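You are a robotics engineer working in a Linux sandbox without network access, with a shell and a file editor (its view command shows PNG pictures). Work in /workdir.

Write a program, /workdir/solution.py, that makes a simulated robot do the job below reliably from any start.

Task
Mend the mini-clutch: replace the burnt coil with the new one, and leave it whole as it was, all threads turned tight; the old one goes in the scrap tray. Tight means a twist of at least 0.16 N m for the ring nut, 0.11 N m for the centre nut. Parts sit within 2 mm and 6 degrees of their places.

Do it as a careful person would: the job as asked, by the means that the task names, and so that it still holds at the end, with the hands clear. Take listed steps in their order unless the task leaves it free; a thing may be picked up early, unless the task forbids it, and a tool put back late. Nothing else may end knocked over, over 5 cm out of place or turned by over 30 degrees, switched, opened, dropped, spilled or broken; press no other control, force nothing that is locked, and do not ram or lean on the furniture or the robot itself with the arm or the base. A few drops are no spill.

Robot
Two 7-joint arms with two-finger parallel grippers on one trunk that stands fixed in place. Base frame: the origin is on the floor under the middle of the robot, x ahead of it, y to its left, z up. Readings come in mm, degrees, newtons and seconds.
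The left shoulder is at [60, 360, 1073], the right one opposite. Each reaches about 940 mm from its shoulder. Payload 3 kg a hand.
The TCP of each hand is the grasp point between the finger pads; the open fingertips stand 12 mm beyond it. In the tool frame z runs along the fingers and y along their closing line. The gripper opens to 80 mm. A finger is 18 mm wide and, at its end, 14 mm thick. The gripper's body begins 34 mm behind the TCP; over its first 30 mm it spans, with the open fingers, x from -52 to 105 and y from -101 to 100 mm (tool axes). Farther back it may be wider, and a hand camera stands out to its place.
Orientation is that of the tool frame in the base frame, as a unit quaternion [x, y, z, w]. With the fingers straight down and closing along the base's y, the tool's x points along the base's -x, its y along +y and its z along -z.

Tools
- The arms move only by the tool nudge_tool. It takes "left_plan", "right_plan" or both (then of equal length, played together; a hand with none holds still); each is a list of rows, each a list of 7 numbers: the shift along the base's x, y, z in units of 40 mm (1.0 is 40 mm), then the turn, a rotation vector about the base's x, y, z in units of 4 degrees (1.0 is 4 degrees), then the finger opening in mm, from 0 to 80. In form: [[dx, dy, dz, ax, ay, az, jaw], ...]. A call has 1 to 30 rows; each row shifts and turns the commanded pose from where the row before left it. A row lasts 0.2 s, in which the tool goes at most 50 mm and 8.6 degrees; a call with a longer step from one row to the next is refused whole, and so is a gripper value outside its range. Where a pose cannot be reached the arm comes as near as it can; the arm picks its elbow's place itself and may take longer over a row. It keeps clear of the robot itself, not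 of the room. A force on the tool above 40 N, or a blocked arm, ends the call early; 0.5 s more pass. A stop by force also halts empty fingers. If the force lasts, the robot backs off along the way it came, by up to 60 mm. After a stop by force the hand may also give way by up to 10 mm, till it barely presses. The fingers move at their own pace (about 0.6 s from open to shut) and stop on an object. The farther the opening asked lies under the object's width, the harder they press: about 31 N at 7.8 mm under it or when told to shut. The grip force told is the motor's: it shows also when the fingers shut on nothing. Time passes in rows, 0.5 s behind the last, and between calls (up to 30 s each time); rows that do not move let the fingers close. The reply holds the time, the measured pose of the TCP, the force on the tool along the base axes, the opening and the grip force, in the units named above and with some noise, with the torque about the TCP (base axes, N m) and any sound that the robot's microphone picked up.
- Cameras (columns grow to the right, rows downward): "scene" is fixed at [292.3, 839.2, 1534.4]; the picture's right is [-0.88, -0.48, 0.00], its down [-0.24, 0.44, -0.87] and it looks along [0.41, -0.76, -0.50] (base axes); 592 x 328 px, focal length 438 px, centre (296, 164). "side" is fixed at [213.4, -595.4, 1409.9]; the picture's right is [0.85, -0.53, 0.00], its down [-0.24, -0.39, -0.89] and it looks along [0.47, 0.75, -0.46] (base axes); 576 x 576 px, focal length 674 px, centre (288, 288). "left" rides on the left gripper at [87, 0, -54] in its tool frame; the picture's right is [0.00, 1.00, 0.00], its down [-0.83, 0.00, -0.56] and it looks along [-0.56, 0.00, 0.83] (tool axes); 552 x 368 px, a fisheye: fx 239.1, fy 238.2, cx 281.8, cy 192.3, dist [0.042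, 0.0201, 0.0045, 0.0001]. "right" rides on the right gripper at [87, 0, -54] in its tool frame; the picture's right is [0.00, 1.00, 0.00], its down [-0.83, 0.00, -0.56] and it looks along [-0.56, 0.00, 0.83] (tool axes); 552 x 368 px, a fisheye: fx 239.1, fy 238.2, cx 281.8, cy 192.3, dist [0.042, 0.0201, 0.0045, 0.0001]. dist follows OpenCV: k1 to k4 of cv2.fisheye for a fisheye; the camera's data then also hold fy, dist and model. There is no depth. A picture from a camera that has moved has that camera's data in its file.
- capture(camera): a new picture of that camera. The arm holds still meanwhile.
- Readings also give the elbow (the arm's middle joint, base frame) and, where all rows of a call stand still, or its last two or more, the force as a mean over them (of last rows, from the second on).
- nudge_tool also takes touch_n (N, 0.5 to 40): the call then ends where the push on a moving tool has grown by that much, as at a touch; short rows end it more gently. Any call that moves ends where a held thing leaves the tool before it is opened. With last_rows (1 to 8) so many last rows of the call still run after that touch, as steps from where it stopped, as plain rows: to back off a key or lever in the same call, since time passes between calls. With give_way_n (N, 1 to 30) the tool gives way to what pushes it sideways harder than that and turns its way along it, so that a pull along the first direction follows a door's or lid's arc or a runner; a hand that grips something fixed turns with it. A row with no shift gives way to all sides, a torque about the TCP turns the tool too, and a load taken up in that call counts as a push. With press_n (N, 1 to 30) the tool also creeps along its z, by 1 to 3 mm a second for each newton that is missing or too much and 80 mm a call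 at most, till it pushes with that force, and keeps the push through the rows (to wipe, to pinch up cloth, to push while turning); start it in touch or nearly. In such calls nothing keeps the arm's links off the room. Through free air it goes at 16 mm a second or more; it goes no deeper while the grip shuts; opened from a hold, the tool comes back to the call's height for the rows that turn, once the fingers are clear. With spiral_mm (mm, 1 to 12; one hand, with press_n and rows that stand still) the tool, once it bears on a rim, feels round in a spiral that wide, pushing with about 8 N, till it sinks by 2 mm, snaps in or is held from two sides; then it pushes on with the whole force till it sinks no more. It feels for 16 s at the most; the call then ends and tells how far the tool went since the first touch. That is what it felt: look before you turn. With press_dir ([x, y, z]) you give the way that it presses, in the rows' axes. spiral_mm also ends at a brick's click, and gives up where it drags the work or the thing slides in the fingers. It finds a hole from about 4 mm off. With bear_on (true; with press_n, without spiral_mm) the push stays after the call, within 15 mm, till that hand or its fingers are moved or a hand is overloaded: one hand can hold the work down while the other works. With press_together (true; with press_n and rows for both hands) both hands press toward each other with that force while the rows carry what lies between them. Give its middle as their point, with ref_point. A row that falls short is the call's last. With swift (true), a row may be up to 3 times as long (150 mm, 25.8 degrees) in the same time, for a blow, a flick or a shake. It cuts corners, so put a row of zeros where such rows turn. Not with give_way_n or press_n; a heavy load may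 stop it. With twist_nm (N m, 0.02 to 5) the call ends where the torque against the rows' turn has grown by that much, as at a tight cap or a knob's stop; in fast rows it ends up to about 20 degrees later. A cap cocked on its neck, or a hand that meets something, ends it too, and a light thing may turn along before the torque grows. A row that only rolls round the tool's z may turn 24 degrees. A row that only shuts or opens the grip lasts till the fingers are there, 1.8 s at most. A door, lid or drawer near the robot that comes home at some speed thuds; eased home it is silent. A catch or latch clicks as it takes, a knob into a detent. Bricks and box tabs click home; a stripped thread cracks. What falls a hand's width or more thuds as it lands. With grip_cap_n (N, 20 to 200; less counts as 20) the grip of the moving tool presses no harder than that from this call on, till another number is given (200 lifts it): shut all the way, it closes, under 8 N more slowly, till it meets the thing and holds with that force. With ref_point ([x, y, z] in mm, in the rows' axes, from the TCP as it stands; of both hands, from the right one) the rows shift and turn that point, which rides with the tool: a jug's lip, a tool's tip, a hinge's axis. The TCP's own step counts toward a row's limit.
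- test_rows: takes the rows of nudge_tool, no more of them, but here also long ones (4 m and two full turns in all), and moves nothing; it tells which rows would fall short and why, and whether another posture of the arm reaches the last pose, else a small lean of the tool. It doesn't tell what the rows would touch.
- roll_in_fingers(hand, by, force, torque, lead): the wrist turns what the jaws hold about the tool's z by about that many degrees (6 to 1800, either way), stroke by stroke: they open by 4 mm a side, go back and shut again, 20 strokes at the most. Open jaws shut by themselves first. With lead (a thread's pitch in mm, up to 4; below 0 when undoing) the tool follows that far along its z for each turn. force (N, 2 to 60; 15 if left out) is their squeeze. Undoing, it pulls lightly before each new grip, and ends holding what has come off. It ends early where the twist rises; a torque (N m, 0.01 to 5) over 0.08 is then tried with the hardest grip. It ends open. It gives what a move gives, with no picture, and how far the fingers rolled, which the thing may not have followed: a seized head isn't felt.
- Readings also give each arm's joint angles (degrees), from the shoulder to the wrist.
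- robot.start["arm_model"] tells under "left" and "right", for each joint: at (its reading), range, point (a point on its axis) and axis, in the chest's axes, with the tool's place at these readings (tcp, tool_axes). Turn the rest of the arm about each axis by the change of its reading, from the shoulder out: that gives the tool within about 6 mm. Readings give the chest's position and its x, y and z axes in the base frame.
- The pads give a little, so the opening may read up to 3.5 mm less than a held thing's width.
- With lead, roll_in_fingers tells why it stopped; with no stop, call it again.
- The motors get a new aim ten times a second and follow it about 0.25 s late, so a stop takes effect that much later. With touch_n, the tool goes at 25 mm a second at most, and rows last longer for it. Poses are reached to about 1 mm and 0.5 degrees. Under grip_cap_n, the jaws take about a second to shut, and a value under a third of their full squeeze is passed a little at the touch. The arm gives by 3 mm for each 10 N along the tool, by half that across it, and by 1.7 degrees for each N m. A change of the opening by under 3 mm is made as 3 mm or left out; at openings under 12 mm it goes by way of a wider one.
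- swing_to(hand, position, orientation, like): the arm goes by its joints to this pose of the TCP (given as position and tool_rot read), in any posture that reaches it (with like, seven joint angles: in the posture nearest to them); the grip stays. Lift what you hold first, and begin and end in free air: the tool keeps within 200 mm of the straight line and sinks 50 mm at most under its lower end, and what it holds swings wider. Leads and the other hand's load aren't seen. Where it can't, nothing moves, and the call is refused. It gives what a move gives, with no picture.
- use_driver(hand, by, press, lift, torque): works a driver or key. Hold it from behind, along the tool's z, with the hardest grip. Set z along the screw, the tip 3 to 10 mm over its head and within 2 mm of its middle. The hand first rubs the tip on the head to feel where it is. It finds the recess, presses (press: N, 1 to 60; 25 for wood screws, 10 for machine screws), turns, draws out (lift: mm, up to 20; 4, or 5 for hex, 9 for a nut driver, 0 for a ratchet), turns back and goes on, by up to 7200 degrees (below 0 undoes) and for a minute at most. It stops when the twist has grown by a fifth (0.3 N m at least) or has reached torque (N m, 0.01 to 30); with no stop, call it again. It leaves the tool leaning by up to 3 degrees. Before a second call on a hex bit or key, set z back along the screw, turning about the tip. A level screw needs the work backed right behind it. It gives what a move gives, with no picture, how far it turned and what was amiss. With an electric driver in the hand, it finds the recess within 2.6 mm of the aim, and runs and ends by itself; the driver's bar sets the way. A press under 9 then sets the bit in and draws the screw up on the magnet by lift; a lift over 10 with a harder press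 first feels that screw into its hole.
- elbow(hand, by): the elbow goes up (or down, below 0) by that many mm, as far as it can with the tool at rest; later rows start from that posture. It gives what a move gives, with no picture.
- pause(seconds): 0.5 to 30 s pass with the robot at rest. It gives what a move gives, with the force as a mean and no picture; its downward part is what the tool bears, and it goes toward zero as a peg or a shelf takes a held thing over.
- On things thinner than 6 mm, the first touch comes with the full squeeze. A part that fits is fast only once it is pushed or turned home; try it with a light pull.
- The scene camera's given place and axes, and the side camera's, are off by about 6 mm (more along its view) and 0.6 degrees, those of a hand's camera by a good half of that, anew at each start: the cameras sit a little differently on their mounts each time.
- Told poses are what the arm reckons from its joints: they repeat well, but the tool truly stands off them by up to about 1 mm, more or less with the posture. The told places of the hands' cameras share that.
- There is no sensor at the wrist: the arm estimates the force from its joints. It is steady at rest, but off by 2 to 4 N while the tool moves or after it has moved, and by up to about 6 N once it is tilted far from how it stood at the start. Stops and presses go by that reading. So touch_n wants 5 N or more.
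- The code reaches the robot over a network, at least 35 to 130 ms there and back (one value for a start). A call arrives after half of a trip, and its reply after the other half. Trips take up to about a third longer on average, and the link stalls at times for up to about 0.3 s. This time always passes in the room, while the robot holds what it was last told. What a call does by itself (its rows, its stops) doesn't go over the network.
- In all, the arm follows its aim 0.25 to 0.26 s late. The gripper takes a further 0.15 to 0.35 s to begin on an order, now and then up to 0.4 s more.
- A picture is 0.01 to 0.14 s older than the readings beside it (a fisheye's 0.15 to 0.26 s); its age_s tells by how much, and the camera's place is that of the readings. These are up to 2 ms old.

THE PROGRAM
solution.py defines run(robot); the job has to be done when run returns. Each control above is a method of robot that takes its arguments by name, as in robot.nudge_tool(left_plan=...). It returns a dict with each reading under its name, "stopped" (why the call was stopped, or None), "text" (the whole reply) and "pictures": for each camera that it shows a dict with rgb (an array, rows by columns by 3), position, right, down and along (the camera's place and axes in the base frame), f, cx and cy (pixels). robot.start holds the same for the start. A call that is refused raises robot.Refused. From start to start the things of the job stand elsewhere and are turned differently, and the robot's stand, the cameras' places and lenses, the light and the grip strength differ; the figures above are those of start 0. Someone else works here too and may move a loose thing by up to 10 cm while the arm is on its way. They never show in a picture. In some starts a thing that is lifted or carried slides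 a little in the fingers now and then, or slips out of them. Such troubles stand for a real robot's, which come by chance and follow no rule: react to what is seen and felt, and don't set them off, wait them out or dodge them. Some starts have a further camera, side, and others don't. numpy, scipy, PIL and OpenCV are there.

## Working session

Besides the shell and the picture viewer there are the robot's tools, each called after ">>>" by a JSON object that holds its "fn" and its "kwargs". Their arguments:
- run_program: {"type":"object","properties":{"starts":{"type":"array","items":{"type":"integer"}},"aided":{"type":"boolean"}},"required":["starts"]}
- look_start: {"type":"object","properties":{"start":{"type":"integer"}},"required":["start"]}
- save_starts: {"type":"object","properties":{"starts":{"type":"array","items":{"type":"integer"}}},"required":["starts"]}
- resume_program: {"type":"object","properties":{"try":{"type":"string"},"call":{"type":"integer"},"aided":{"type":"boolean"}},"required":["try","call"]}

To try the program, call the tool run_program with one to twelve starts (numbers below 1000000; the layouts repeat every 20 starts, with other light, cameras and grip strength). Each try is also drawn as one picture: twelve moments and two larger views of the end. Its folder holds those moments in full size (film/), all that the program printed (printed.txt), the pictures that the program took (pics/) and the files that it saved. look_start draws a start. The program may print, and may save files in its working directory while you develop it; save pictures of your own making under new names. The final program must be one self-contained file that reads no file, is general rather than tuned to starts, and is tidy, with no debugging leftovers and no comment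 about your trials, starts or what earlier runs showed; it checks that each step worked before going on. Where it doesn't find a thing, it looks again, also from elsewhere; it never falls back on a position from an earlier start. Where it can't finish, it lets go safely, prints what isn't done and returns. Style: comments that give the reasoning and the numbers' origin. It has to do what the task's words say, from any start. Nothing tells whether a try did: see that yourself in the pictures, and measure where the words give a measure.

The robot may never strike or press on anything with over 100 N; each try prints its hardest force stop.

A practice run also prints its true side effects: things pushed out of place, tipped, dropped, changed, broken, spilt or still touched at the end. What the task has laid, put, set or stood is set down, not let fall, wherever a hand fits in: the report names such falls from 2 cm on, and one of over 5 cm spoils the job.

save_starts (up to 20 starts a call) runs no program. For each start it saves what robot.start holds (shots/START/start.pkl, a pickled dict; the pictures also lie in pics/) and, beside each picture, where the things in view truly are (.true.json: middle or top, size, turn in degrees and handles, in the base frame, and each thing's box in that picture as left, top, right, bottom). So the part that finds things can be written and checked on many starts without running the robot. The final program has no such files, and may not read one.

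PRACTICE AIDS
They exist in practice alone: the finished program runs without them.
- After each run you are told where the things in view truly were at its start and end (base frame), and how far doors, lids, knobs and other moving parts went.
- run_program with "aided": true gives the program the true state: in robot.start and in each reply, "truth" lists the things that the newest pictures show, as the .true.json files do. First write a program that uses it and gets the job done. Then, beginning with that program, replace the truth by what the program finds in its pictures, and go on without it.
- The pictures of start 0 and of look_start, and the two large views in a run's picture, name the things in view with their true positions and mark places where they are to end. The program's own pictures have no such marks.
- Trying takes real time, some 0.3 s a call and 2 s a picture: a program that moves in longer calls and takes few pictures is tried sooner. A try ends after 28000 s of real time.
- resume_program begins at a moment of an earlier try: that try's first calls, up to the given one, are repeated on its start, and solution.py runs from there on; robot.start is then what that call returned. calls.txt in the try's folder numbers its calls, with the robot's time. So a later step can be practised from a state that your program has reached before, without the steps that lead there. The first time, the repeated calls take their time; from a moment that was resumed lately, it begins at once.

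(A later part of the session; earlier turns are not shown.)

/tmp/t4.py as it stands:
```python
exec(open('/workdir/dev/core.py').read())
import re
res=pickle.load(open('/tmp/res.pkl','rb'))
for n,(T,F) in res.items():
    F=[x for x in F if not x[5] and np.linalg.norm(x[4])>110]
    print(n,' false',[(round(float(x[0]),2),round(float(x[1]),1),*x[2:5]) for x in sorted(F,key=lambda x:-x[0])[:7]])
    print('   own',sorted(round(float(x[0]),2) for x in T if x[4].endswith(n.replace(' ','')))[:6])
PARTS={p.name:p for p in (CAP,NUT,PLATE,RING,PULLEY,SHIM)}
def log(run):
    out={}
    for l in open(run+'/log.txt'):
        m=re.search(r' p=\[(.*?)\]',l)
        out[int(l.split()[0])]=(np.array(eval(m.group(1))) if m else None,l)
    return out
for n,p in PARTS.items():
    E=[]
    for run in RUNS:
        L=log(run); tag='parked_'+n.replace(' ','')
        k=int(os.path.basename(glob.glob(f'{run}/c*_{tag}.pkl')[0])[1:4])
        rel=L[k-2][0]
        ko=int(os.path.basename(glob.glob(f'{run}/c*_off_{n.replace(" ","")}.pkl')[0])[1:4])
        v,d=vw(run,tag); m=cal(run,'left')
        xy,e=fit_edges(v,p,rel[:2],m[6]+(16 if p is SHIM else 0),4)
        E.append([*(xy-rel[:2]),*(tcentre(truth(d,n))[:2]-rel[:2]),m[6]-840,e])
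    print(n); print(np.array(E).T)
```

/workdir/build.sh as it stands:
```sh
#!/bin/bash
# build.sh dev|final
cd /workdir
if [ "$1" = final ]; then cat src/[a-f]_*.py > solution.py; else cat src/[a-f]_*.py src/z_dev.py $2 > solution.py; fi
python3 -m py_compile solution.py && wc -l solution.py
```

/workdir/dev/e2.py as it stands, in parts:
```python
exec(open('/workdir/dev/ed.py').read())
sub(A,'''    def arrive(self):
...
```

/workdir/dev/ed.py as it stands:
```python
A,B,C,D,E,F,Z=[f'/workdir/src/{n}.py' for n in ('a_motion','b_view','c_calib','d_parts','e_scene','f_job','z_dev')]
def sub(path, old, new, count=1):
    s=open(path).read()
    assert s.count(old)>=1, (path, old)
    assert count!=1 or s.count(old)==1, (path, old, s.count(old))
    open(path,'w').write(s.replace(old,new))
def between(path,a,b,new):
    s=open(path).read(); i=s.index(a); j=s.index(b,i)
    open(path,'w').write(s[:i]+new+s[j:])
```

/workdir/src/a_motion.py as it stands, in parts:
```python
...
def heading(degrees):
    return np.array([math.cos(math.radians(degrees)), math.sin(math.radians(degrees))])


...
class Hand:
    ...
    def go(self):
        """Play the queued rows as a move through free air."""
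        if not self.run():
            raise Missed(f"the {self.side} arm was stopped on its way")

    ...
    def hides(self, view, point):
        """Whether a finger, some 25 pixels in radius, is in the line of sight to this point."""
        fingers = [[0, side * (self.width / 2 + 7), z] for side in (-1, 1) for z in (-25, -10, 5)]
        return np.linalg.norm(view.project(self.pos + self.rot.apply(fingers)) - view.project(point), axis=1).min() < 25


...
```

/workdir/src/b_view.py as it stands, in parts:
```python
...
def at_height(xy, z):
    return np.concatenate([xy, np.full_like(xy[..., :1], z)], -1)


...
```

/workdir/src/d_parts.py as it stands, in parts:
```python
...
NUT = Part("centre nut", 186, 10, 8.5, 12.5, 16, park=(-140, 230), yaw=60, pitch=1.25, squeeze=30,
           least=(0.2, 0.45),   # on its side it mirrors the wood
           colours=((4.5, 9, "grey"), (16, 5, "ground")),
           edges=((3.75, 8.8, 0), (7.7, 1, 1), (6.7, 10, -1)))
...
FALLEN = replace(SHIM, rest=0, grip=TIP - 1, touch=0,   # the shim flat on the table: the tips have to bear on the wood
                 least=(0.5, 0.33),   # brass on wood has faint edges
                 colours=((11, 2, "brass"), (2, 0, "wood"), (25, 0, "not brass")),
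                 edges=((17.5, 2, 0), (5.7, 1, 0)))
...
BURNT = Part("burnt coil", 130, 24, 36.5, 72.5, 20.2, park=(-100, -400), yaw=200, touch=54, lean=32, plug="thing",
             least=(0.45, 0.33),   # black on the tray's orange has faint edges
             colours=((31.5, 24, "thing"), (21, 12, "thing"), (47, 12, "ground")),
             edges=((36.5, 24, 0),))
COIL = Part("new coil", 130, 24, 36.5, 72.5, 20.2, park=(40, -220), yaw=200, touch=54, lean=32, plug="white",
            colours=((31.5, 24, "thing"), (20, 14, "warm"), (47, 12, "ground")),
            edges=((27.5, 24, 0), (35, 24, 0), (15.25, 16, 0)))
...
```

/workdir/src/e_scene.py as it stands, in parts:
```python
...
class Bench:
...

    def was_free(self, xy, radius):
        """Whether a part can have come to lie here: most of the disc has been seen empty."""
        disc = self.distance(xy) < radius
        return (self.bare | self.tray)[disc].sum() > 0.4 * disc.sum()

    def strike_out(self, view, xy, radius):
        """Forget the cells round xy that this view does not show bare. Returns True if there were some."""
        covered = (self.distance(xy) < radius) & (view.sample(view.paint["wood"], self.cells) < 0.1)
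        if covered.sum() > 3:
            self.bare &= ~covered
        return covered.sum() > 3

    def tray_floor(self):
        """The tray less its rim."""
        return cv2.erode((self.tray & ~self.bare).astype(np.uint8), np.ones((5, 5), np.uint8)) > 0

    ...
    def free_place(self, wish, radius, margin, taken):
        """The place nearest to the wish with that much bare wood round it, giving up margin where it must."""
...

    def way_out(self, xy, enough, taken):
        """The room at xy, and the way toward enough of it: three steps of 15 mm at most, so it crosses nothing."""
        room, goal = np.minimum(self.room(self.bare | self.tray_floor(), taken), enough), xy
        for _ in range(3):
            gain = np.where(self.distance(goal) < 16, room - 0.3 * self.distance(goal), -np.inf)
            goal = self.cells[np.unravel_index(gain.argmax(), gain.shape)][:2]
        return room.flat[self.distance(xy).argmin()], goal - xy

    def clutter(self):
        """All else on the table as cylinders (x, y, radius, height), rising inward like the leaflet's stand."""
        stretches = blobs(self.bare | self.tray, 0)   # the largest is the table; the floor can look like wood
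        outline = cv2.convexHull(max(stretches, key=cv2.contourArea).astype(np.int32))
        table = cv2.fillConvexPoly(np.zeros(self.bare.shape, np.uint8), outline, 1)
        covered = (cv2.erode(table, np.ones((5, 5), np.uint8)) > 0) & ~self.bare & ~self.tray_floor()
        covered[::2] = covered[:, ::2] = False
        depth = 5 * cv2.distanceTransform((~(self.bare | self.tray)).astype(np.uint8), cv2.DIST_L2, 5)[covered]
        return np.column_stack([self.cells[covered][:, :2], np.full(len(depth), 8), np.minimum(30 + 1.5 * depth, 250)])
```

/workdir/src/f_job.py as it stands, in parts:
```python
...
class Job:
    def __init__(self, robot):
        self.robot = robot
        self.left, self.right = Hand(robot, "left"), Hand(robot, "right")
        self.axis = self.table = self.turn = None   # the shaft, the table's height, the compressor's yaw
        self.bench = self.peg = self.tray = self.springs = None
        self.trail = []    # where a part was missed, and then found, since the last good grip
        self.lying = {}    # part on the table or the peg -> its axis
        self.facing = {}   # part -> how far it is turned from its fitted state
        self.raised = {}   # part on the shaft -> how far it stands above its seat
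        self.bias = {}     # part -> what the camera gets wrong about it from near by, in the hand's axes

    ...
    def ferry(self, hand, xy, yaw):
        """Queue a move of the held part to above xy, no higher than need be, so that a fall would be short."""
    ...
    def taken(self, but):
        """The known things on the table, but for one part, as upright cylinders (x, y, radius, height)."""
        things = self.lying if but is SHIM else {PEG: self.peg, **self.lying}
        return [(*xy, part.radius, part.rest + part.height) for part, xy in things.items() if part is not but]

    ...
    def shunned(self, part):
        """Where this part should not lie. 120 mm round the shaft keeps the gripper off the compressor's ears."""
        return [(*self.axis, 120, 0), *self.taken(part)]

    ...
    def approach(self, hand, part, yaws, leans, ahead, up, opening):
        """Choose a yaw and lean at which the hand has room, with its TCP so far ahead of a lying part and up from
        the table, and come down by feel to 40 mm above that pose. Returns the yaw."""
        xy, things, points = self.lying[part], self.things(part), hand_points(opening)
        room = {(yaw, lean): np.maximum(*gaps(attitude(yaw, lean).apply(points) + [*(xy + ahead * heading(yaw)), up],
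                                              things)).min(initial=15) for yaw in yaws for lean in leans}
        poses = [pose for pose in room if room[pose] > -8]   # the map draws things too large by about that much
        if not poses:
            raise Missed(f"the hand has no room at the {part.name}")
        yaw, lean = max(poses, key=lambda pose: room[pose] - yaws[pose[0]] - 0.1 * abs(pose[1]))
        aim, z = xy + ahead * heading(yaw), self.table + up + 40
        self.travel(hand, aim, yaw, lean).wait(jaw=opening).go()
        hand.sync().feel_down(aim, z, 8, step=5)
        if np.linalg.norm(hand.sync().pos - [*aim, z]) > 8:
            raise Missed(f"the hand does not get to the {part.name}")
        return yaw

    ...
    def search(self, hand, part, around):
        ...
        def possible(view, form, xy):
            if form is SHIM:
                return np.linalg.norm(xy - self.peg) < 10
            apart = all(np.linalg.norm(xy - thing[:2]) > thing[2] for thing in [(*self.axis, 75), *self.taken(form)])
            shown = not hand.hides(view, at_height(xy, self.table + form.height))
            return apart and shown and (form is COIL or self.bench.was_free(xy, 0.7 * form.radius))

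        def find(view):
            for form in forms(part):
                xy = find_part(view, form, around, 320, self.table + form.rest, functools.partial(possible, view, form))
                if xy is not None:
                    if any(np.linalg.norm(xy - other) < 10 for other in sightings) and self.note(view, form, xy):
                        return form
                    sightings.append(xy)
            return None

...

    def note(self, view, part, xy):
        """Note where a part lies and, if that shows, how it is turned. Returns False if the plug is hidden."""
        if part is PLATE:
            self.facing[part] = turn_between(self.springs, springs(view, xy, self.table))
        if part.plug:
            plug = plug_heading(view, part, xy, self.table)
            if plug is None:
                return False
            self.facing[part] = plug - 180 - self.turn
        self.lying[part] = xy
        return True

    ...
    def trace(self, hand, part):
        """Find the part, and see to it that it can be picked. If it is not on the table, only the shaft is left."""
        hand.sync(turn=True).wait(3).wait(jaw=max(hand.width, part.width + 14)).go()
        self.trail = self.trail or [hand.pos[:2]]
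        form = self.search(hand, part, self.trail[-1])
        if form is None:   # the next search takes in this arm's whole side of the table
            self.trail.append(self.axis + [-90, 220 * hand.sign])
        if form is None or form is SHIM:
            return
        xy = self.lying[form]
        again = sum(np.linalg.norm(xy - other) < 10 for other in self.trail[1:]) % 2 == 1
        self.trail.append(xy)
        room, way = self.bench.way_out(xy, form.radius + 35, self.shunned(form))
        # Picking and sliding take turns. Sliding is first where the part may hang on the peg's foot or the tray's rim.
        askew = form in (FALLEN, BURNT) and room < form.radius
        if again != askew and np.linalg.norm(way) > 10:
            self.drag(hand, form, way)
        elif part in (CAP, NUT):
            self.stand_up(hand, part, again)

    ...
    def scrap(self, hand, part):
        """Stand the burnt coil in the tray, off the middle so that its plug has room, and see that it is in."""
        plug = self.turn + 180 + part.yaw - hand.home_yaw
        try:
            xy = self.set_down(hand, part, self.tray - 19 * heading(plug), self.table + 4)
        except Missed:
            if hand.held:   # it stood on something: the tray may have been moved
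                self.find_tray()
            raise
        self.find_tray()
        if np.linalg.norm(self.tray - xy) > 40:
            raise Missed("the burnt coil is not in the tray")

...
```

```bash
cd /workdir; for f in dev/t3.py dev/t4.py dev/t5.py dev/core.py; do echo "--- $f"; cat $f; done; ls runs | tail -5; ls runs/046* | head -20
```

```text
--- dev/t3.py
exec(open('/workdir/dev/core.py').read())
from multiprocessing import Pool
class H: pass
PARTS={p.name.replace(' ',''):p for p in (*STACK,BURNT)}
def job(f):
    run=os.path.dirname(f); n=int(os.path.basename(f)[1:4]); pn=f.split('_')[-1][:-4]
    if pn not in PARTS: return None
    part=PARTS[pn]; form=FALLEN if part is SHIM else part
    sts=[s for s in sorted(glob.glob(run+'/state_*')) if int(os.path.basename(s)[6:9])<=n]
    st=pickle.load(open(sts[-1],'rb')); b=Bench(np.zeros(2),0); b.__dict__.update(st['bench'])
    v,d=view_n(run,n); s=d['camera']
    h=H(); h.pos=np.array(d[s+'_position']); h.rot=Rotation.from_quat(d[s+'_tool_rot']); h.width=d[s+'_grip_width']
    t=truth(d,'six-rib pulley' if part is PULLEY else part.name)
    c=None if t is None else tcentre(t)
    on=c is not None and 835<c[2]<875 and not (part is SHIM and c[2]>852)
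    others=[(*p,{q.name:q for q in (*STACK,BURNT,COIL)}[k].radius) for k,p in st['lying'].items() if k not in (part.name,'fallen')]+[(*st['peg'],18),(*st['axis'],75)]
    res=[]
    for rad,share,side in VARS:
        def pos(xy):
            disc=b.distance(xy)<rad(form.radius)
            return all(np.linalg.norm(xy-o[:2])>o[2] for o in np.array(others)) and (b.bare|b.tray)[disc].sum()>share*disc.sum() and (xy[1]-st['axis'][1])*(1 if s=='left' else -1)>side and not Hand.hides(h,v,at_height(xy,st['table']+form.height))
        xy=find_part(v,form,st['axis']+[-60,150*(1 if s=='left' else -1)],320,st['table'],pos)
        res.append(('miss' if on else 'none') if xy is None else 'hit' if on and np.linalg.norm(xy-c[:2])<(22 if part is BURNT else 10) else ('FALSE',np.round(xy-st['axis']).astype(int).tolist()))
    return pn,run[-11:],n,res
VARS=[(lambda r:0.7*r,0.4,-999),(lambda r:max(0.5*r,14),0.75,-999),(lambda r:max(0.5*r,14),0.75,-120),(lambda r:max(0.5*r,18),0.7,-120)]
fs=[]
for run in sorted(glob.glob('/workdir/runs/04[1236]_*')):
    seen={}
    for f in sorted(glob.glob(run+'/c*search-look_around_*.pkl')):
        k=f.split('_')[-1]; seen[k]=seen.get(k,0)+1
        if seen[k]<=14: fs.append(f)
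with Pool(8) as p: R=[r for r in p.map(job,fs) if r]
import collections
for pn in PARTS:
    print(pn)
    for i in range(len(VARS)):
        c=collections.Counter(r[3][i] if isinstance(r[3][i],str) else 'FALSE' for r in R if r[0]==pn)
        print('   ',i,dict(sorted(c.items())), [r[3][i][1] for r in R if r[0]==pn and not isinstance(r[3][i],str)][:12] if i in (0,2,3) else '')
--- dev/t4.py
exec(open('/workdir/dev/core.py').read())
from multiprocessing import Pool
class H: pass
PARTS={p.name.replace(' ',''):p for p in (*STACK,BURNT)}
def job(f):
    run=os.path.dirname(f); n=int(os.path.basename(f)[1:4]); pn=f.split('_')[-1][:-4]
    if pn not in PARTS or pn in ('dustcap','burntcoil'): return None
    part=PARTS[pn]; form=FALLEN if part is SHIM else part
    sts=[s for s in sorted(glob.glob(run+'/state_*')) if int(os.path.basename(s)[6:9])<=n]
    st=pickle.load(open(sts[-1],'rb')); b=Bench(np.zeros(2),0); b.__dict__.update(st['bench'])
    v,d=view_n(run,n); s=d['camera']
    h=H(); h.pos=np.array(d[s+'_position']); h.rot=Rotation.from_quat(d[s+'_tool_rot']); h.width=d[s+'_grip_width']
    t=truth(d,'six-rib pulley' if part is PULLEY else part.name)
    c=None if t is None else tcentre(t)
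    on=c is not None and 835<c[2]<875 and not (part is SHIM and c[2]>852)
    others=[(*p,{q.name:q for q in (*STACK,BURNT,COIL)}[k].radius) for k,p in st['lying'].items() if k not in (part.name,'fallen')]+[(*st['peg'],18),(*st['axis'],75)]
    res=[]
    bef=before(run,s)
    for outer,side,usebef in VARS:
        def pos(xy):
            disc=b.distance(xy)<14
            return all(np.linalg.norm(xy-o[:2])>o[2] for o in np.array(others)) and b.was_free(xy,0.7*form.radius) and (b.bare|b.tray)[disc].sum()>outer*disc.sum() and (xy[1]-st['axis'][1])*(1 if s=='left' else -1)>side and not Hand.hides(h,v,at_height(xy,st['table']+form.height)) and not (usebef and any(find_part(o,replace(form,least=(form.least[0]*usebef,form.least[1]*usebef)),xy,6,st['table']) is not None for o in bef))
        xy=find_part(v,form,st['axis']+[-60,150*(1 if s=='left' else -1)],320,st['table'],pos)
        res.append(('miss' if on else 'none') if xy is None else 'hit' if on and np.linalg.norm(xy-c[:2])<(22 if part is BURNT else 10) else ('FALSE',np.round(xy-st['axis']).astype(int).tolist()))
    return pn,run[-11:],n,res
VARS=[(0,-999,0),(0.75,-100,0),(0,-999,1),(0.75,-100,1)]
@functools.lru_cache(2)
def before(run,s):
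    out=[]
    for f in sorted(glob.glob(run+'/c0[1-6]*.pkl')):
        n=int(os.path.basename(f)[1:4])
        if n in (14,28) or 'measure' in f or 'find_peg' in f: out.append(view_n(run,n)[0])
    return out
fs=[]
for run in sorted(glob.glob('/workdir/runs/04[1236]_*')):
    seen={}
    for f in sorted(glob.glob(run+'/c*search-look_around_*.pkl')):
        k=f.split('_')[-1]; seen[k]=seen.get(k,0)+1
        if seen[k]<=14: fs.append(f)
with Pool(2) as p: R=[r for r in p.map(job,fs,chunksize=20) if r]
import collections
for pn in ('centrenut','clutchplate','gapshim','pulley','ringnut'):
    print(pn)
    for i in range(len(VARS)):
        c=collections.Counter(r[3][i] if isinstance(r[3][i],str) else 'FALSE' for r in R if r[0]==pn)
        print('   ',i,dict(sorted(c.items())), [r[3][i][1] for r in R if r[0]==pn and not isinstance(r[3][i],str)][:12] )
--- dev/t5.py
exec(open('/workdir/dev/core.py').read())
from multiprocessing import Pool
class H: pass
PARTS={p.name.replace(' ',''):p for p in (*STACK,BURNT)}
def job(f):
    run=os.path.dirname(f); n=int(os.path.basename(f)[1:4]); pn=f.split('_')[-1][:-4]
    if pn not in PARTS or pn not in ('centrenut','gapshim'): return None
    part=PARTS[pn]; form=FALLEN if part is SHIM else part
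    sts=[s for s in sorted(glob.glob(run+'/state_*')) if int(os.path.basename(s)[6:9])<=n]
    st=pickle.load(open(sts[-1],'rb')); b=Bench(np.zeros(2),0); b.__dict__.update(st['bench'])
    v,d=view_n(run,n); s=d['camera']
    h=H(); h.pos=np.array(d[s+'_position']); h.rot=Rotation.from_quat(d[s+'_tool_rot']); h.width=d[s+'_grip_width']
    t=truth(d,'six-rib pulley' if part is PULLEY else part.name)
    c=None if t is None else tcentre(t)
    on=c is not None and 835<c[2]<875 and not (part is SHIM and c[2]>852)
    others=[(*p,{q.name:q for q in (*STACK,BURNT,COIL)}[k].radius) for k,p in st['lying'].items() if k not in (part.name,'fallen')]+[(*st['peg'],18),(*st['axis'],75)]
    res=[]
    bef=[]
    for outer,side,usebef in VARS:
        def pos(xy):
            disc=b.distance(xy)<14
            return all(np.linalg.norm(xy-o[:2])>o[2] for o in np.array(others)) and b.was_free(xy,0.7*form.radius) and (b.bare|b.tray)[disc].sum()>outer*disc.sum() and (xy[1]-st['axis'][1])*(1 if s=='left' else -1)>side and not Hand.hides(h,v,at_height(xy,st['table']+form.height)) and not (usebef and any(find_part(o,replace(form,least=(form.least[0]*usebef,form.least[1]*usebef)),xy,6,st['table']) is not None for o in bef))
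        xy=find_part(v,form,st['axis']+[-60,150*(1 if s=='left' else -1)],320,st['table'],pos)
        res.append(('miss' if on else 'none') if xy is None else 'hit' if on and np.linalg.norm(xy-c[:2])<(22 if part is BURNT else 10) else ('FALSE',np.round(xy-st['axis']).astype(int).tolist()))
    return pn,run[-11:],n,res,None if xy is None else scores(v,form,xy,st['table']),None if t is None else t.get('tilt')
VARS=[(0.75,-100,0)]
@functools.lru_cache(2)
def before(run,s):
    out=[]
    for f in sorted(glob.glob(run+'/c0[1-6]*.pkl')):
        n=int(os.path.basename(f)[1:4])
        if n in (14,28) or 'measure' in f or 'find_peg' in f: out.append(view_n(run,n)[0])
    return out
fs=[]
for run in sorted(glob.glob('/workdir/runs/04[1236]_*')):
    seen={}
    for f in sorted(glob.glob(run+'/c*search-look_around_*.pkl')):
        k=f.split('_')[-1]; seen[k]=seen.get(k,0)+1
        if seen[k]<=14: fs.append(f)
with Pool(2) as p: R=[r for r in p.map(job,fs,chunksize=20) if r]

for pn in ('centrenut','gapshim'):
    print(pn,'hits',sorted((r[4][1],r[4][2],r[5]) for r in R if r[0]==pn and r[3][0]=='hit')[:22])
    for r in R:
        if r[0]==pn and not isinstance(r[3][0],str): print('  F',r[1],r[2],r[3][0][1],r[4])
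--- dev/core.py
import sys,glob,pickle,time,os; sys.path.insert(0,'/workdir/dev')
DEBUG=False
for f in sorted(glob.glob('/workdir/src/[a-f]_*.py')): exec(open(f).read())
from view import save
np.set_printoptions(suppress=True,precision=2,linewidth=200)
def pk(run,tag,k=-1):
    fs=sorted(glob.glob(f'{run}/c???_{tag}.pkl'))
    return pickle.load(open(fs[k],'rb')) if fs else None
def truth(d,name):
    for t in d['truth']:
        if t['name']==name: return t
def cal(run,side,force=False):
    f=f'{run}/mount_{side}.npy'
    if os.path.exists(f) and not force: return np.load(f)
    ds=[pickle.load(open(f,'rb')) for f in sorted(glob.glob(f'{run}/c*_cal?_{side}.pkl'))]
    p=ds[1]['pic']; spot=np.array(p['position'][:2])+[87,0]
    m=calibrate([View(d['pic'],np.zeros(6)) for d in ds],spot,843.)
    np.save(f,m); return m
RUNS=['/workdir/runs/024_start3']+sorted(glob.glob('/workdir/runs/025_*'))
def crop(v,t,size,n=330,pts=None,col=(0,255,0)):
    t=np.array(t,float); d=t-v.eye; D=np.linalg.norm(d); d/=D
    u=v.axes[:,0]-d*(v.axes[:,0]@d); u/=np.linalg.norm(u); w=np.cross(d,u)
    a=(np.arange(n)+.5)*size/n-size/2
    m=v.project(t+a[None,:,None]*u+a[:,None,None]*w).astype(np.float32)
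    im=np.clip(cv2.remap(v.rgb,m,None,cv2.INTER_CUBIC),0,255).astype(np.uint8)
    if pts is not None:
        q=np.asarray(pts,float).reshape(-1,3)-v.eye; k=D/(q@d)
        for p in np.stack([(q@u)*k,(q@w)*k],-1)*n/size+n/2-.5:
            x,y=int(round(p[0])),int(round(p[1]))
            if 0<=x<n-1 and 0<=y<n-1: im[y:y+2,x:x+2]=col
    return im
def vw(run,tag,k=-1):
    d=pk(run,tag,k)
    if d is None: return None,None
    return View(d['pic'],cal(run,d['camera'])),d
def tcentre(t):
    c=np.array(t['centre'],float)
    if 'coil' in t['name']: c[:2]+=15*heading(t['yaw']+90)
    return c
NAMES=['dust cap','centre nut','clutch plate','gap shim','ring nut','six-rib pulley','new coil']
def tcp_of(d):
    p=d['pic']; A=np.array([p['right'],p['down'],p['along']]).T
    T=np.array([[0,1,0],[-.83,0,-.56],[-.56,0,.83]]).T
    return np.array(p['position'])-A@np.linalg.inv(T)@[87,0,-54]
import re
def mount(run,side):
    ls=[l for l in open(run+'/log.txt') if '>> calibrate [' in l]
    return np.array(re.findall(r'-?\d+\.?\d*',ls[side=='right'].split(']')[0]),float)[:6]
def view_n(run,n):
    d=pickle.load(open(glob.glob(f'{run}/c{n:03d}_*.pkl')[0],'rb')); return View(d['pic'],mount(run,d['camera'])),d
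def scores(view,part,xy,z):
    out=[]
    for radius,height,paint in part.colours:
        pts=at_height(np.array([[xy+radius*heading(a) for a in range(0,360,10)]]),z+height)
        out.append(round(float(view.sample(view.paint[paint],pts).mean()),2))
    return out,round(float(np.prod(out)),2),round(float(fit_edges(view,part.edges,xy,z)[1]),2)
def bench_of(run,pat):
    st=pickle.load(open(sorted(glob.glob(f'{run}/state*{pat}*'))[0],'rb')); b=Bench(np.zeros(2),0); b.__dict__.update(st['bench']); return st,b
046_start33
046_start42
046_start46
046_start52
046_start53
runs/046_start0:
c000_start.pkl
c002_calibrate_.pkl
c004_calibrate_.pkl
c006_calibrate_.pkl
c008_calibrate_.pkl
c010_calibrate_.pkl
c012_calibrate_.pkl
c014_calibrate_.pkl
c017_calibrate_.pkl
c019_calibrate_.pkl
c021_calibrate_.pkl
c023_calibrate_.pkl
c025_calibrate_.pkl
c027_calibrate_.pkl
c029_calibrate_.pkl
c032_measure_.pkl
c034_measure_.pkl
c051_find_peg-look_around_.pkl
c063_take_off_dustcap.pkl
```

```bash
cd /workdir; cp -r src src_old4; cat > /tmp/e1.py <<'EOF'
exec(open('/workdir/dev/ed.py').read())
between(E,'    def was_free(','    def strike_out(','''    def was_free(self, xy, radius):
        """Whether a part can have come to lie here: the ground under it, and right round its middle, was empty."""
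        empty, distance = self.bare | self.tray, self.distance(xy)
        return all(empty[distance < far].sum() > share * (distance < far).sum()
                   for far, share in ((0.7 * radius, 0.4), (14, 0.75)))

''')
between(E,'    def way_out(','    def clutter(','''    def way_out(self, xy, radius, taken, shunned):
        """The room that a part has at xy, and the best straight way, up to 80 mm long, to 35 mm more than it needs."""
        free = self.bare | self.tray_floor()
        ways = np.array([[far * heading(angle) for far in range(0, 81, 5)] for angle in range(0, 360, 15)])
        cells = np.clip(np.round((xy + ways - self.cells[0, 0, :2]) / 5).astype(int), 0, len(free) - 1)
        room, wanted = (self.room(free, things)[cells[..., 0], cells[..., 1]] for things in (taken, shunned))
        # A way ends where the room shrinks, by more than a cell, to less than the part needs.
        clear = np.logical_and.accumulate(room > np.minimum(np.maximum.accumulate(room, axis=1), radius) - 4, axis=1)
        gain = np.where(clear, np.minimum(wanted, radius + 35) - 0.2 * np.linalg.norm(ways, axis=-1), -np.inf)
        return room[0, 0], ways.reshape(-1, 2)[gain.argmax()]

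''')
sub(D,'''           least=(0.2, 0.45),   # on its side it mirrors the wood
''','''           least=(0.36, 0.5),   # specks in the grain pass for so small a thing more easily
''')
sub(F,'''        self.trail = []    # where a part was missed, and then found, since the last good grip
''','''        self.trail = []    # where a part was missed, and then found, since the last good grip
        self.tried = []    # and how the hand has come at it: place, yaw, lean
''')
sub(F,'''        yaw, lean = max(poses, key=lambda pose: room[pose] - yaws[pose[0]] - 0.1 * abs(pose[1]))
''','''
        def worth(pose):
            failed = sum(np.linalg.norm(xy - place) < 10 and abs(pose[0] - yaw) < 25 and pose[1] == lean
                         for place, yaw, lean in self.tried)
            return room[pose] - yaws[pose[0]] - 0.1 * abs(pose[1]) - 10 * failed

        yaw, lean = max(poses, key=worth)
        self.tried.append((xy, yaw, lean))
''')
sub(F,'''        self.trail = []

    def clasp''','''        self.trail, self.tried = [], []

    def clasp''')
between(F,'''            apart = all(np.linalg.norm(xy - thing[:2])''','''        def find(view):
            for form''','''            apart = all(np.linalg.norm(xy - thing[:2]) > thing[2] for thing in [(*self.axis, 75), *self.taken(form)])
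            shown = not hand.hides(view, at_height(xy, self.table + form.height))
            reached = (xy - self.axis)[1] * hand.sign > -100
            return (apart and shown and reached and self.visits(xy) < 4
                    and (form is COIL or self.bench.was_free(xy, form.radius)))

''')
sub(F,'''    def note(self, view, part, xy):
''','''    def visits(self, xy):
        """How often the part has been traced to this place in vain."""
        return sum(np.linalg.norm(xy - other) < 10 for other in self.trail[1:])

    def note(self, view, part, xy):
''')
between(F,'''        again = sum(np.linalg''','''        if again != askew''','''        again = self.visits(xy) % 2 == 1
        self.trail.append(xy)
        room, way = self.bench.way_out(xy, form.radius, self.taken(form), self.shunned(form))
        # Picking and sliding take turns. Sliding is first where the part may hang on the peg's foot or the tray's rim.
        askew = form in (FALLEN, BURNT) and room < form.radius + 5
''')
sub(F,'''        plug = self.turn + 180 + part.yaw - hand.home_yaw
        try:
''','''        plug = self.turn + 180 + part.yaw - hand.home_yaw
        if np.linalg.norm(hand.aim[:2] - self.axis) < 100:   # come down over bare wood, and cross the light tray's rim low
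            self.ferry(hand, self.bench.free_place(self.axis + [-140, -70], part.radius, 10, self.taken(part)), 170).go()
        try:
''')
EOF
python3 /tmp/e1.py; ./build.sh dev; sed -n '/def trace/,/def drag/p' src/f_job.py
```

```text
1351 solution.py
    def trace(self, hand, part):
        """Find the part, and see to it that it can be picked. If it is not on the table, only the shaft is left."""
        hand.sync(turn=True).wait(3).wait(jaw=max(hand.width, part.width + 14)).go()
        self.trail = self.trail or [hand.pos[:2]]
        form = self.search(hand, part, self.trail[-1])
        if form is None:   # the next search takes in this arm's whole side of the table
            self.trail.append(self.axis + [-90, 220 * hand.sign])
        if form is None or form is SHIM:
            return
        xy = self.lying[form]
        again = self.visits(xy) % 2 == 1
        self.trail.append(xy)
        room, way = self.bench.way_out(xy, form.radius, self.taken(form), self.shunned(form))
        # Picking and sliding take turns. Sliding is first where the part may hang on the peg's foot or the tray's rim.
        askew = form in (FALLEN, BURNT) and room < form.radius + 5
        if again != askew and np.linalg.norm(way) > 10:
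            self.drag(hand, form, way)
        elif part in (CAP, NUT):
            self.stand_up(hand, part, again)

    def drag(self, hand, part, way):
```

```bash
cd /workdir; nproc; sed -e 's/b.was_free(xy,0.7\*form.radius)/b.was_free(xy,form.radius)/' -e "s/pn not in ('centrenut','gapshim')/pn not in ('centrenut',)/" -e "s/part=PARTS\[pn\]; form=FALLEN if part is SHIM else part/part=PARTS[pn]; form=replace(part,least=(0.15,0.4))/" dev/t5.py > dev/t6.py; time python3 dev/t6.py | cut -c1-600
```

```text
2
centrenut hits [(0.38, 0.58, 104), (0.61, 0.63, 101), (0.62, 0.56, 104), (0.64, 0.62, 0), (0.65, 0.6, 101), (0.88, 0.63, 0), (0.9, 0.66, 0), (1.0, 0.62, 0), (1.0, 0.62, 0), (1.0, 0.64, 0), (1.0, 0.65, 0), (1.0, 0.66, 0), (1.0, 0.66, 0), (1.0, 0.68, 0), (1.0, 0.69, 0), (1.0, 0.69, 0), (1.0, 0.7, 0), (1.0, 0.72, 0), (1.0, 0.72, 0), (1.0, 0.74, 0), (1.0, 0.75, 0), (1.0, 0.75, 0)]
  F /046_start0 160 [82, -82] ([1.0, 0.34], 0.34, 0.66)
  F /046_start0 166 [85, 227] ([0.25, 0.3], 0.07, 0.59)
  F /046_start0 168 [95, 231] ([0.44, 0.3], 0.13, 0.58)
  F /046_start0 179 [-64, 143] ([0.99, 0.66], 0.65, 0.58)
  F /046_start0 181 [-92, 95] ([1.0, 0.65], 0.65, 0.65)
  F /046_start0 189 [-12, 207] ([1.0, 0.41], 0.41, 0.45)
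  F /046_start0 195 [-130, 81] ([1.0, 0.43], 0.43, 0.55)
  F /046_start0 203 [-14, 208] ([1.0, 0.47], 0.47, 0.44)
  F 046_start17 118 [86, 74] ([1.0, 0.39], 0.39, 0.56)
  F 046_start17 120 [86, -9] ([1.0, 0.29], 0.29, 0.51)
  F 046_start17 122 [29, 379] ([1.0, 0.42], 0.42, 0.42)
  F 046_start17 124 [114, -4] ([1.0, 0.24], 0.24, 0.65)
  F 046_start17 126 [116, -54] ([1.0, 0.37], 0.37, 0.6)
  F 046_start17 144 [71, 57] ([0.29, 0.35], 0.1, 0.48)
  F 046_start17 150 [29, 259] ([0.41, 0.51], 0.21, 0.44)
  F 046_start17 162 [69, -89] ([0.96, 0.15], 0.14, 0.5)
  F 046_start17 166 [90, -38] ([0.78, 0.48], 0.37, 0.48)
gapshim hits []
real	0m8.699s
user	0m15.588s
sys	0m0.651s
```

```bash
cd /workdir; cat > /tmp/e2.py <<'EOF'
exec(open('/workdir/dev/ed.py').read())
sub(D,'''           least=(0.36, 0.5),   # specks in the grain pass for so small a thing more easily
''','''           least=(0.45, 0.5),   # corners of other grey things pass for so small a part more easily
''')
EOF
python3 /tmp/e2.py; ./build.sh dev
```

```text
1351 solution.py
```

>>> {"fn": "run_program", "kwargs": {"starts": [11,51,50,6,27,35,39,55,56,58,61,63]}}

```text
start 11: the program ran to its end; ended at 1087 s after 558 calls; force stops 0; side effects: none; picture: runs/047_start11/film.png
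truly, at the start (base frame, mm): new coil middle [778.0, -170.0, 852.0], turned -81.0 degrees; six-rib pulley middle [720.0, 40.0, 992.0], turned -90.0 degrees; clutch plate middle [720.0, 40.0, 1013.0], turned -90.0 degrees; dust cap middle [720.0, 40.0, 1036.0], turned -90.0 degrees; burnt coil middle [705.0, 40.0, 982.0], turned -90.0 degrees; scrap top [615.0, -190.0, 844.0], turned -90.0 degrees
truly, at the end (base frame, mm): new coil middle [706.0, 40.0, 982.0], turned -91.0 degrees; six-rib pulley middle [720.0, 40.0, 992.0], turned -90.0 degrees; clutch plate middle [720.0, 40.0, 1013.0], turned -91.0 degrees; dust cap middle [720.0, 40.0, 1036.0], turned -90.0 degrees; burnt coil middle [618.0, -191.0, 856.0], turned -100.0 degrees; scrap top [615.0, -190.0, 844.0], turned -90.0 degrees; scrap tray middle [615.0, -190.0, 855.0], turned -90.0 degrees
truly, parts that move: spare ring pliers grip turns from 0 (shut) to 9 (open) degrees: -0 at the start, -0 to -0 on the way, -0 at the end
the pulley slipped out of the fingers; trying again
the new coil is not where it was; trying again
The clutch is whole again with the new coil, and the burnt one is in the tray.

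start 51: the program ran to its end; ended at 1085 s after 557 calls; force stops 0; side effects: none; picture: runs/047_start51/film.png
truly, at the start (base frame, mm): new coil middle [778.0, -170.0, 852.0], turned -81.0 degrees; six-rib pulley middle [720.0, 40.0, 992.0], turned -90.0 degrees; clutch plate middle [720.0, 40.0, 1013.0], turned -90.0 degrees; dust cap middle [720.0, 40.0, 1036.0], turned -90.0 degrees; burnt coil middle [705.0, 40.0, 982.0], turned -90.0 degrees; scrap top [615.0, -190.0, 844.0], turned -90.0 degrees
truly, at the end (base frame, mm): new coil middle [706.0, 40.0, 982.0], turned -91.0 degrees; six-rib pulley middle [720.0, 40.0, 992.0], turned -90.0 degrees; clutch plate middle [720.0, 40.0, 1013.0], turned -92.0 degrees; dust cap middle [720.0, 40.0, 1036.0], turned -90.0 degrees; burnt coil middle [619.0, -193.0, 856.0], turned -100.0 degrees; scrap top [615.0, -190.0, 844.0], turned -90.0 degrees; scrap tray middle [615.0, -190.0, 855.0], turned -90.0 degrees
truly, parts that move: spare ring pliers grip turns from 0 (shut) to 9 (open) degrees: -0 at the start, -0 to -0 on the way, -0 at the end
the clutch plate slipped out of the fingers; trying again
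the centre nut is not where it was; trying again
The clutch is whole again with the new coil, and the burnt one is in the tray.

start 50: the program ran to its end; ended at 1061 s after 575 calls; force stops 0; side effects: none; picture: runs/047_start50/film.png
truly, at the start (base frame, mm): new coil middle [766.0, -84.0, 852.0], turned -96.0 degrees; six-rib pulley middle [720.0, 90.0, 992.0], turned -90.0 degrees; clutch plate middle [720.0, 90.0, 1013.0], turned -90.0 degrees; dust cap middle [720.0, 90.0, 1036.0], turned -90.0 degrees; burnt coil middle [705.0, 90.0, 982.0], turned -90.0 degrees; scrap top [615.0, -140.0, 844.0], turned -90.0 degrees; scrap tray middle [615.0, -140.0, 855.0], turned -90.0 degrees
truly, at the end (base frame, mm): new coil middle [705.0, 90.0, 982.0], turned -89.0 degrees; six-rib pulley middle [720.0, 90.0, 992.0], turned -90.0 degrees; gap shim middle [595.0, 154.0, 857.0], turned -101.0 degrees; clutch plate middle [680.0, 397.0, 853.0], turned -90.0 degrees; ring nut middle [634.0, 253.0, 845.0], turned 112.0 degrees; centre nut middle [579.0, 317.0, 845.0], turned 120.0 degrees; dust cap middle [584.0, 388.0, 849.0], turned 58.0 degrees; burnt coil middle [618.0, -141.0, 856.0], turned -100.0 degrees; scrap top [615.0, -140.0, 844.0], turned -90.0 degrees; scrap tray middle [615.0, -140.0, 855.0], turned -90.0 degrees; leaflet middle [984.0, 186.0, 973.0], turned -88.0 degrees
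truly, parts that move: spare ring pliers grip turns from 0 (shut) to 9 (open) degrees: -0 at the start, -0 to -0 on the way, -0 at the end
the dust cap slipped out of the fingers; trying again
the left arm was stopped on its way; trying again
the dust cap had tumbled; trying again
the dust cap had tumbled; trying again
the dust cap had tumbled; trying again
the dust cap had tumbled; trying again
the clutch plate slipped out of the fingers; trying again
the clutch plate slipped out of the fingers; trying again
the clutch plate slipped out of the fingers; trying again
the left arm falls short of its aim; trying again
the left arm falls short of its aim; trying again
the left arm falls short of its aim; trying again
the left arm falls short of its aim; trying again
the left arm falls short of its aim; trying again
the left arm falls short of its aim; trying again
the left arm falls short of its aim; trying again
the left arm falls short of its aim; trying again
the left arm falls short of its aim; trying again
the left arm falls short of its aim; trying again
the left arm falls short of its aim; trying again
the left arm falls short of its aim; trying again
Stopped: twelve tries with the ring nut have failed.
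Not done: fit the ring nut; fit the gap shim; fit the clutch plate; fit the centre nut; fit the dust cap; clear the left hand.

start 6: the program ran to its end; ended at 1054 s after 539 calls; force stops 0; side effects: none; picture: runs/047_start6/film.png
truly, at the start (base frame, mm): new coil middle [758.0, -65.0, 852.0], turned -91.0 degrees; six-rib pulley middle [720.0, 90.0, 992.0], turned -90.0 degrees; clutch plate middle [720.0, 90.0, 1013.0], turned -90.0 degrees; dust cap middle [720.0, 90.0, 1036.0], turned -90.0 degrees; burnt coil middle [705.0, 90.0, 982.0], turned -90.0 degrees; scrap top [615.0, -140.0, 844.0], turned -90.0 degrees; scrap tray middle [615.0, -140.0, 855.0], turned -90.0 degrees
truly, at the end (base frame, mm): new coil middle [705.0, 90.0, 982.0], turned -91.0 degrees; six-rib pulley middle [720.0, 90.0, 992.0], turned -90.0 degrees; clutch plate middle [720.0, 90.0, 1013.0], turned -96.0 degrees; dust cap middle [720.0, 90.0, 1036.0], turned -90.0 degrees; burnt coil middle [619.0, -140.0, 856.0], turned -100.0 degrees; scrap top [615.0, -140.0, 844.0], turned -90.0 degrees; scrap tray middle [615.0, -140.0, 855.0], turned -90.0 degrees
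truly, parts that move: spare ring pliers grip turns from 0 (shut) to 9 (open) degrees: -0 at the start, -0 to -0 on the way, -0 at the end
the pulley slipped out of the fingers; trying again
The clutch is whole again with the new coil, and the burnt one is in the tray.

start 27: the program ran to its end; ended at 1014 s after 511 calls; force stops 0; side effects: none; picture: runs/047_start27/film.png
truly, at the start (base frame, mm): new coil middle [768.0, -64.0, 852.0], turned -116.0 degrees; six-rib pulley middle [720.0, 140.0, 992.0], turned -90.0 degrees; clutch plate middle [720.0, 140.0, 1013.0], turned -90.0 degrees; dust cap middle [720.0, 140.0, 1036.0], turned -90.0 degrees; burnt coil middle [705.0, 140.0, 982.0], turned -90.0 degrees; scrap top [615.0, -90.0, 844.0], turned -90.0 degrees
truly, at the end (base frame, mm): new coil middle [705.0, 140.0, 982.0], turned -91.0 degrees; six-rib pulley middle [720.0, 140.0, 992.0], turned -91.0 degrees; clutch plate middle [720.0, 140.0, 1013.0], turned -89.0 degrees; dust cap middle [720.0, 140.0, 1036.0], turned -90.0 degrees; burnt coil middle [620.0, -90.0, 856.0], turned -100.0 degrees; scrap top [615.0, -90.0, 844.0], turned -90.0 degrees; scrap tray middle [615.0, -90.0, 855.0], turned -90.0 degrees
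truly, parts that move: spare ring pliers grip turns from 0 (shut) to 9 (open) degrees: -0 at the start, -0 to -0 on the way, -0 at the end
the ring nut is not where it was; trying again
The clutch is whole again with the new coil, and the burnt one is in the tray.

start 35: the program ran to its end; ended at 1024 s after 524 calls; force stops 0; side effects: none; picture: runs/047_start35/film.png
truly, at the start (base frame, mm): new coil middle [784.0, -188.0, 852.0], turned -112.0 degrees; six-rib pulley middle [720.0, 40.0, 992.0], turned -90.0 degrees; clutch plate middle [720.0, 40.0, 1013.0], turned -90.0 degrees; dust cap middle [720.0, 40.0, 1036.0], turned -90.0 degrees; burnt coil middle [705.0, 40.0, 982.0], turned -90.0 degrees; scrap top [615.0, -190.0, 844.0], turned -90.0 degrees
truly, at the end (base frame, mm): new coil middle [706.0, 40.0, 982.0], turned -90.0 degrees; six-rib pulley middle [720.0, 40.0, 992.0], turned -90.0 degrees; clutch plate middle [720.0, 40.0, 1013.0], turned -91.0 degrees; dust cap middle [720.0, 40.0, 1036.0], turned -91.0 degrees; burnt coil middle [620.0, -191.0, 856.0], turned -100.0 degrees; scrap top [615.0, -190.0, 844.0], turned -90.0 degrees; scrap tray middle [615.0, -190.0, 855.0], turned -90.0 degrees
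truly, parts that move: spare ring pliers grip turns from 0 (shut) to 9 (open) degrees: -0 at the start, -0 to -0 on the way, -0 at the end
The clutch is whole again with the new coil, and the burnt one is in the tray.

start 39: the program ran to its end; ended at 1105 s after 550 calls; force stops 0; side effects: none; picture: runs/047_start39/film.png
truly, at the start (base frame, mm): new coil middle [759.0, -140.0, 852.0], turned -83.0 degrees; six-rib pulley middle [720.0, 90.0, 992.0], turned -90.0 degrees; clutch plate middle [720.0, 90.0, 1013.0], turned -90.0 degrees; dust cap middle [720.0, 90.0, 1036.0], turned -90.0 degrees; burnt coil middle [705.0, 90.0, 982.0], turned -90.0 degrees; scrap top [615.0, -140.0, 844.0], turned -90.0 degrees
truly, at the end (base frame, mm): new coil middle [706.0, 90.0, 982.0], turned -89.0 degrees; six-rib pulley middle [720.0, 90.0, 992.0], turned -89.0 degrees; clutch plate middle [720.0, 90.0, 1013.0], turned -90.0 degrees; dust cap middle [720.0, 90.0, 1036.0], turned -90.0 degrees; burnt coil middle [619.0, -141.0, 856.0], turned -100.0 degrees; scrap top [615.0, -140.0, 844.0], turned -90.0 degrees; scrap tray middle [615.0, -140.0, 855.0], turned -90.0 degrees
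truly, parts that move: spare ring pliers grip turns from 0 (shut) to 9 (open) degrees: -0 at the start, -0 to -0 on the way, -0 at the end
the clutch plate slipped out of the fingers; trying again
the left arm was stopped on its way; trying again
the new coil slipped out of the fingers; trying again
The clutch is whole again with the new coil, and the burnt one is in the tray.

start 55: the program ran to its end; ended at 1356 s after 763 calls; force stops 0; side effects: none; picture: runs/047_start55/film.png
truly, at the start (base frame, mm): new coil middle [784.0, -188.0, 852.0], turned -112.0 degrees; six-rib pulley middle [720.0, 40.0, 992.0], turned -90.0 degrees; clutch plate middle [720.0, 40.0, 1013.0], turned -90.0 degrees; dust cap middle [720.0, 40.0, 1036.0], turned -90.0 degrees; burnt coil middle [705.0, 40.0, 982.0], turned -90.0 degrees; scrap top [615.0, -190.0, 844.0], turned -90.0 degrees; leaflet middle [927.0, 149.0, 973.0], turned -92.0 degrees; scrap tray middle [615.0, -190.0, 855.0], turned -90.0 degrees
truly, at the end (base frame, mm): new coil middle [706.0, 46.0, 982.0], turned -111.0 degrees; six-rib pulley middle [720.0, 40.0, 992.0], turned -90.0 degrees; clutch plate middle [720.0, 40.0, 1013.0], turned -91.0 degrees; dust cap middle [720.0, 40.0, 1036.0], turned -90.0 degrees; burnt coil middle [618.0, -191.0, 856.0], turned -99.0 degrees; scrap top [615.0, -190.0, 844.0], turned -90.0 degrees; scrap tray middle [615.0, -190.0, 855.0], turned -90.0 degrees
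truly, parts that move: spare ring pliers grip turns from 0 (shut) to 9 (open) degrees: -0 at the start, -0 to -0 on the way, -0 at the end
the burnt coil slipped out of the fingers; trying again
the burnt coil slipped out of the fingers; trying again
the new coil stands 7.0 mm off its seat; trying again
the ring nut slipped out of the fingers; trying again
the centre nut slipped out of the fingers; trying again
The clutch is whole again with the new coil, and the burnt one is in the tray.

start 56: the program ran to its end; ended at 1332 s after 687 calls; force stops 0; side effects: none; picture: runs/047_start56/film.png
truly, at the start (base frame, mm): new coil middle [772.0, -149.0, 852.0], turned -113.0 degrees; six-rib pulley middle [720.0, 90.0, 992.0], turned -90.0 degrees; clutch plate middle [720.0, 90.0, 1013.0], turned -90.0 degrees; dust cap middle [720.0, 90.0, 1036.0], turned -90.0 degrees; burnt coil middle [705.0, 90.0, 982.0], turned -90.0 degrees; scrap top [615.0, -140.0, 844.0], turned -90.0 degrees
truly, at the end (base frame, mm): new coil middle [706.0, 90.0, 982.0], turned -90.0 degrees; six-rib pulley middle [720.0, 90.0, 992.0], turned -90.0 degrees; clutch plate middle [720.0, 90.0, 1013.0], turned -89.0 degrees; dust cap middle [720.0, 90.0, 1036.0], turned -153.0 degrees; burnt coil middle [619.0, -141.0, 856.0], turned -100.0 degrees; scrap top [615.0, -140.0, 844.0], turned -90.0 degrees; scrap tray middle [615.0, -140.0, 855.0], turned -90.0 degrees
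truly, parts that move: spare ring pliers grip turns from 0 (shut) to 9 (open) degrees: -0 at the start, -0 to -0 on the way, -0 at the end
the ring nut slipped out of the fingers; trying again
the ring nut slipped out of the fingers; trying again
the dust cap slipped out of the fingers; trying again
the dust cap slipped out of the fingers; trying again
the dust cap had tumbled; trying again
the dust cap had tumbled; trying again
the dust cap had tumbled; trying again
The clutch is whole again with the new coil, and the burnt one is in the tray.

start 58: the program ran to its end; ended at 1029 s after 520 calls; force stops 0; side effects: none; picture: runs/047_start58/film.png
truly, at the start (base frame, mm): new coil middle [783.0, 33.0, 852.0], turned -84.0 degrees; six-rib pulley middle [720.0, 190.0, 992.0], turned -90.0 degrees; clutch plate middle [720.0, 190.0, 1013.0], turned -90.0 degrees; dust cap middle [720.0, 190.0, 1036.0], turned -90.0 degrees; burnt coil middle [705.0, 190.0, 982.0], turned -90.0 degrees; scrap top [615.0, -40.0, 844.0], turned -90.0 degrees
truly, at the end (base frame, mm): new coil middle [705.0, 190.0, 982.0], turned -90.0 degrees; six-rib pulley middle [720.0, 190.0, 992.0], turned -90.0 degrees; clutch plate middle [720.0, 190.0, 1013.0], turned -91.0 degrees; dust cap middle [720.0, 190.0, 1036.0], turned -90.0 degrees; burnt coil middle [620.0, -41.0, 856.0], turned -100.0 degrees; scrap top [615.0, -40.0, 844.0], turned -90.0 degrees; scrap tray middle [615.0, -40.0, 855.0], turned -90.0 degrees
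truly, parts that move: spare ring pliers grip turns from 0 (shut) to 9 (open) degrees: -0 at the start, -0 to -0 on the way, -0 at the end
the new coil is not where it was; trying again
The clutch is whole again with the new coil, and the burnt one is in the tray.

start 61: the program ran to its end; ended at 1119 s after 565 calls; force stops 1, the hardest at 42 N; side effects: none; picture: runs/047_start61/film.png
truly, at the start (base frame, mm): new coil middle [791.0, -103.0, 852.0], turned -96.0 degrees; six-rib pulley middle [720.0, 90.0, 992.0], turned -90.0 degrees; clutch plate middle [720.0, 90.0, 1013.0], turned -90.0 degrees; dust cap middle [720.0, 90.0, 1036.0], turned -90.0 degrees; burnt coil middle [705.0, 90.0, 982.0], turned -90.0 degrees; scrap top [615.0, -140.0, 844.0], turned -90.0 degrees; scrap tray middle [615.0, -140.0, 855.0], turned -90.0 degrees
truly, at the end (base frame, mm): new coil middle [706.0, 90.0, 982.0], turned -91.0 degrees; six-rib pulley middle [720.0, 90.0, 992.0], turned -89.0 degrees; clutch plate middle [720.0, 90.0, 1013.0], turned -90.0 degrees; dust cap middle [720.0, 90.0, 1036.0], turned -90.0 degrees; burnt coil middle [620.0, -141.0, 856.0], turned -100.0 degrees; scrap top [615.0, -140.0, 844.0], turned -90.0 degrees; scrap tray middle [615.0, -140.0, 855.0], turned -90.0 degrees
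truly, parts that move: spare ring pliers grip turns from 0 (shut) to 9 (open) degrees: -0 at the start, -0 to -0 on the way, -0 at the end
the left arm does not reach [712. 244.]; trying again
the left arm was stopped on its way; trying again
the ring nut slipped out of the fingers; trying again
The clutch is whole again with the new coil, and the burnt one is in the tray.

start 63: the program ran to its end; ended at 1066 s after 549 calls; force stops 0; side effects: none; picture: runs/047_start63/film.png
truly, at the start (base frame, mm): new coil middle [767.0, -63.0, 852.0], turned -81.0 degrees; six-rib pulley middle [720.0, 90.0, 992.0], turned -90.0 degrees; clutch plate middle [720.0, 90.0, 1013.0], turned -90.0 degrees; dust cap middle [720.0, 90.0, 1036.0], turned -90.0 degrees; burnt coil middle [705.0, 90.0, 982.0], turned -90.0 degrees; scrap top [615.0, -140.0, 844.0], turned -90.0 degrees
truly, at the end (base frame, mm): new coil middle [706.0, 90.0, 982.0], turned -89.0 degrees; six-rib pulley middle [720.0, 90.0, 992.0], turned -90.0 degrees; clutch plate middle [720.0, 90.0, 1013.0], turned -90.0 degrees; dust cap middle [720.0, 90.0, 1036.0], turned -90.0 degrees; burnt coil middle [619.0, -141.0, 856.0], turned -100.0 degrees; scrap top [615.0, -140.0, 844.0], turned -90.0 degrees; scrap tray middle [615.0, -140.0, 855.0], turned -90.0 degrees
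truly, parts that move: spare ring pliers grip turns from 0 (shut) to 9 (open) degrees: -0 at the start, -0 to -0 on the way, -0 at the end
the gap shim slipped out of the fingers; trying again
the gap shim had to be slid into the open; trying again
The clutch is whole again with the new coil, and the burnt one is in the tray.
```

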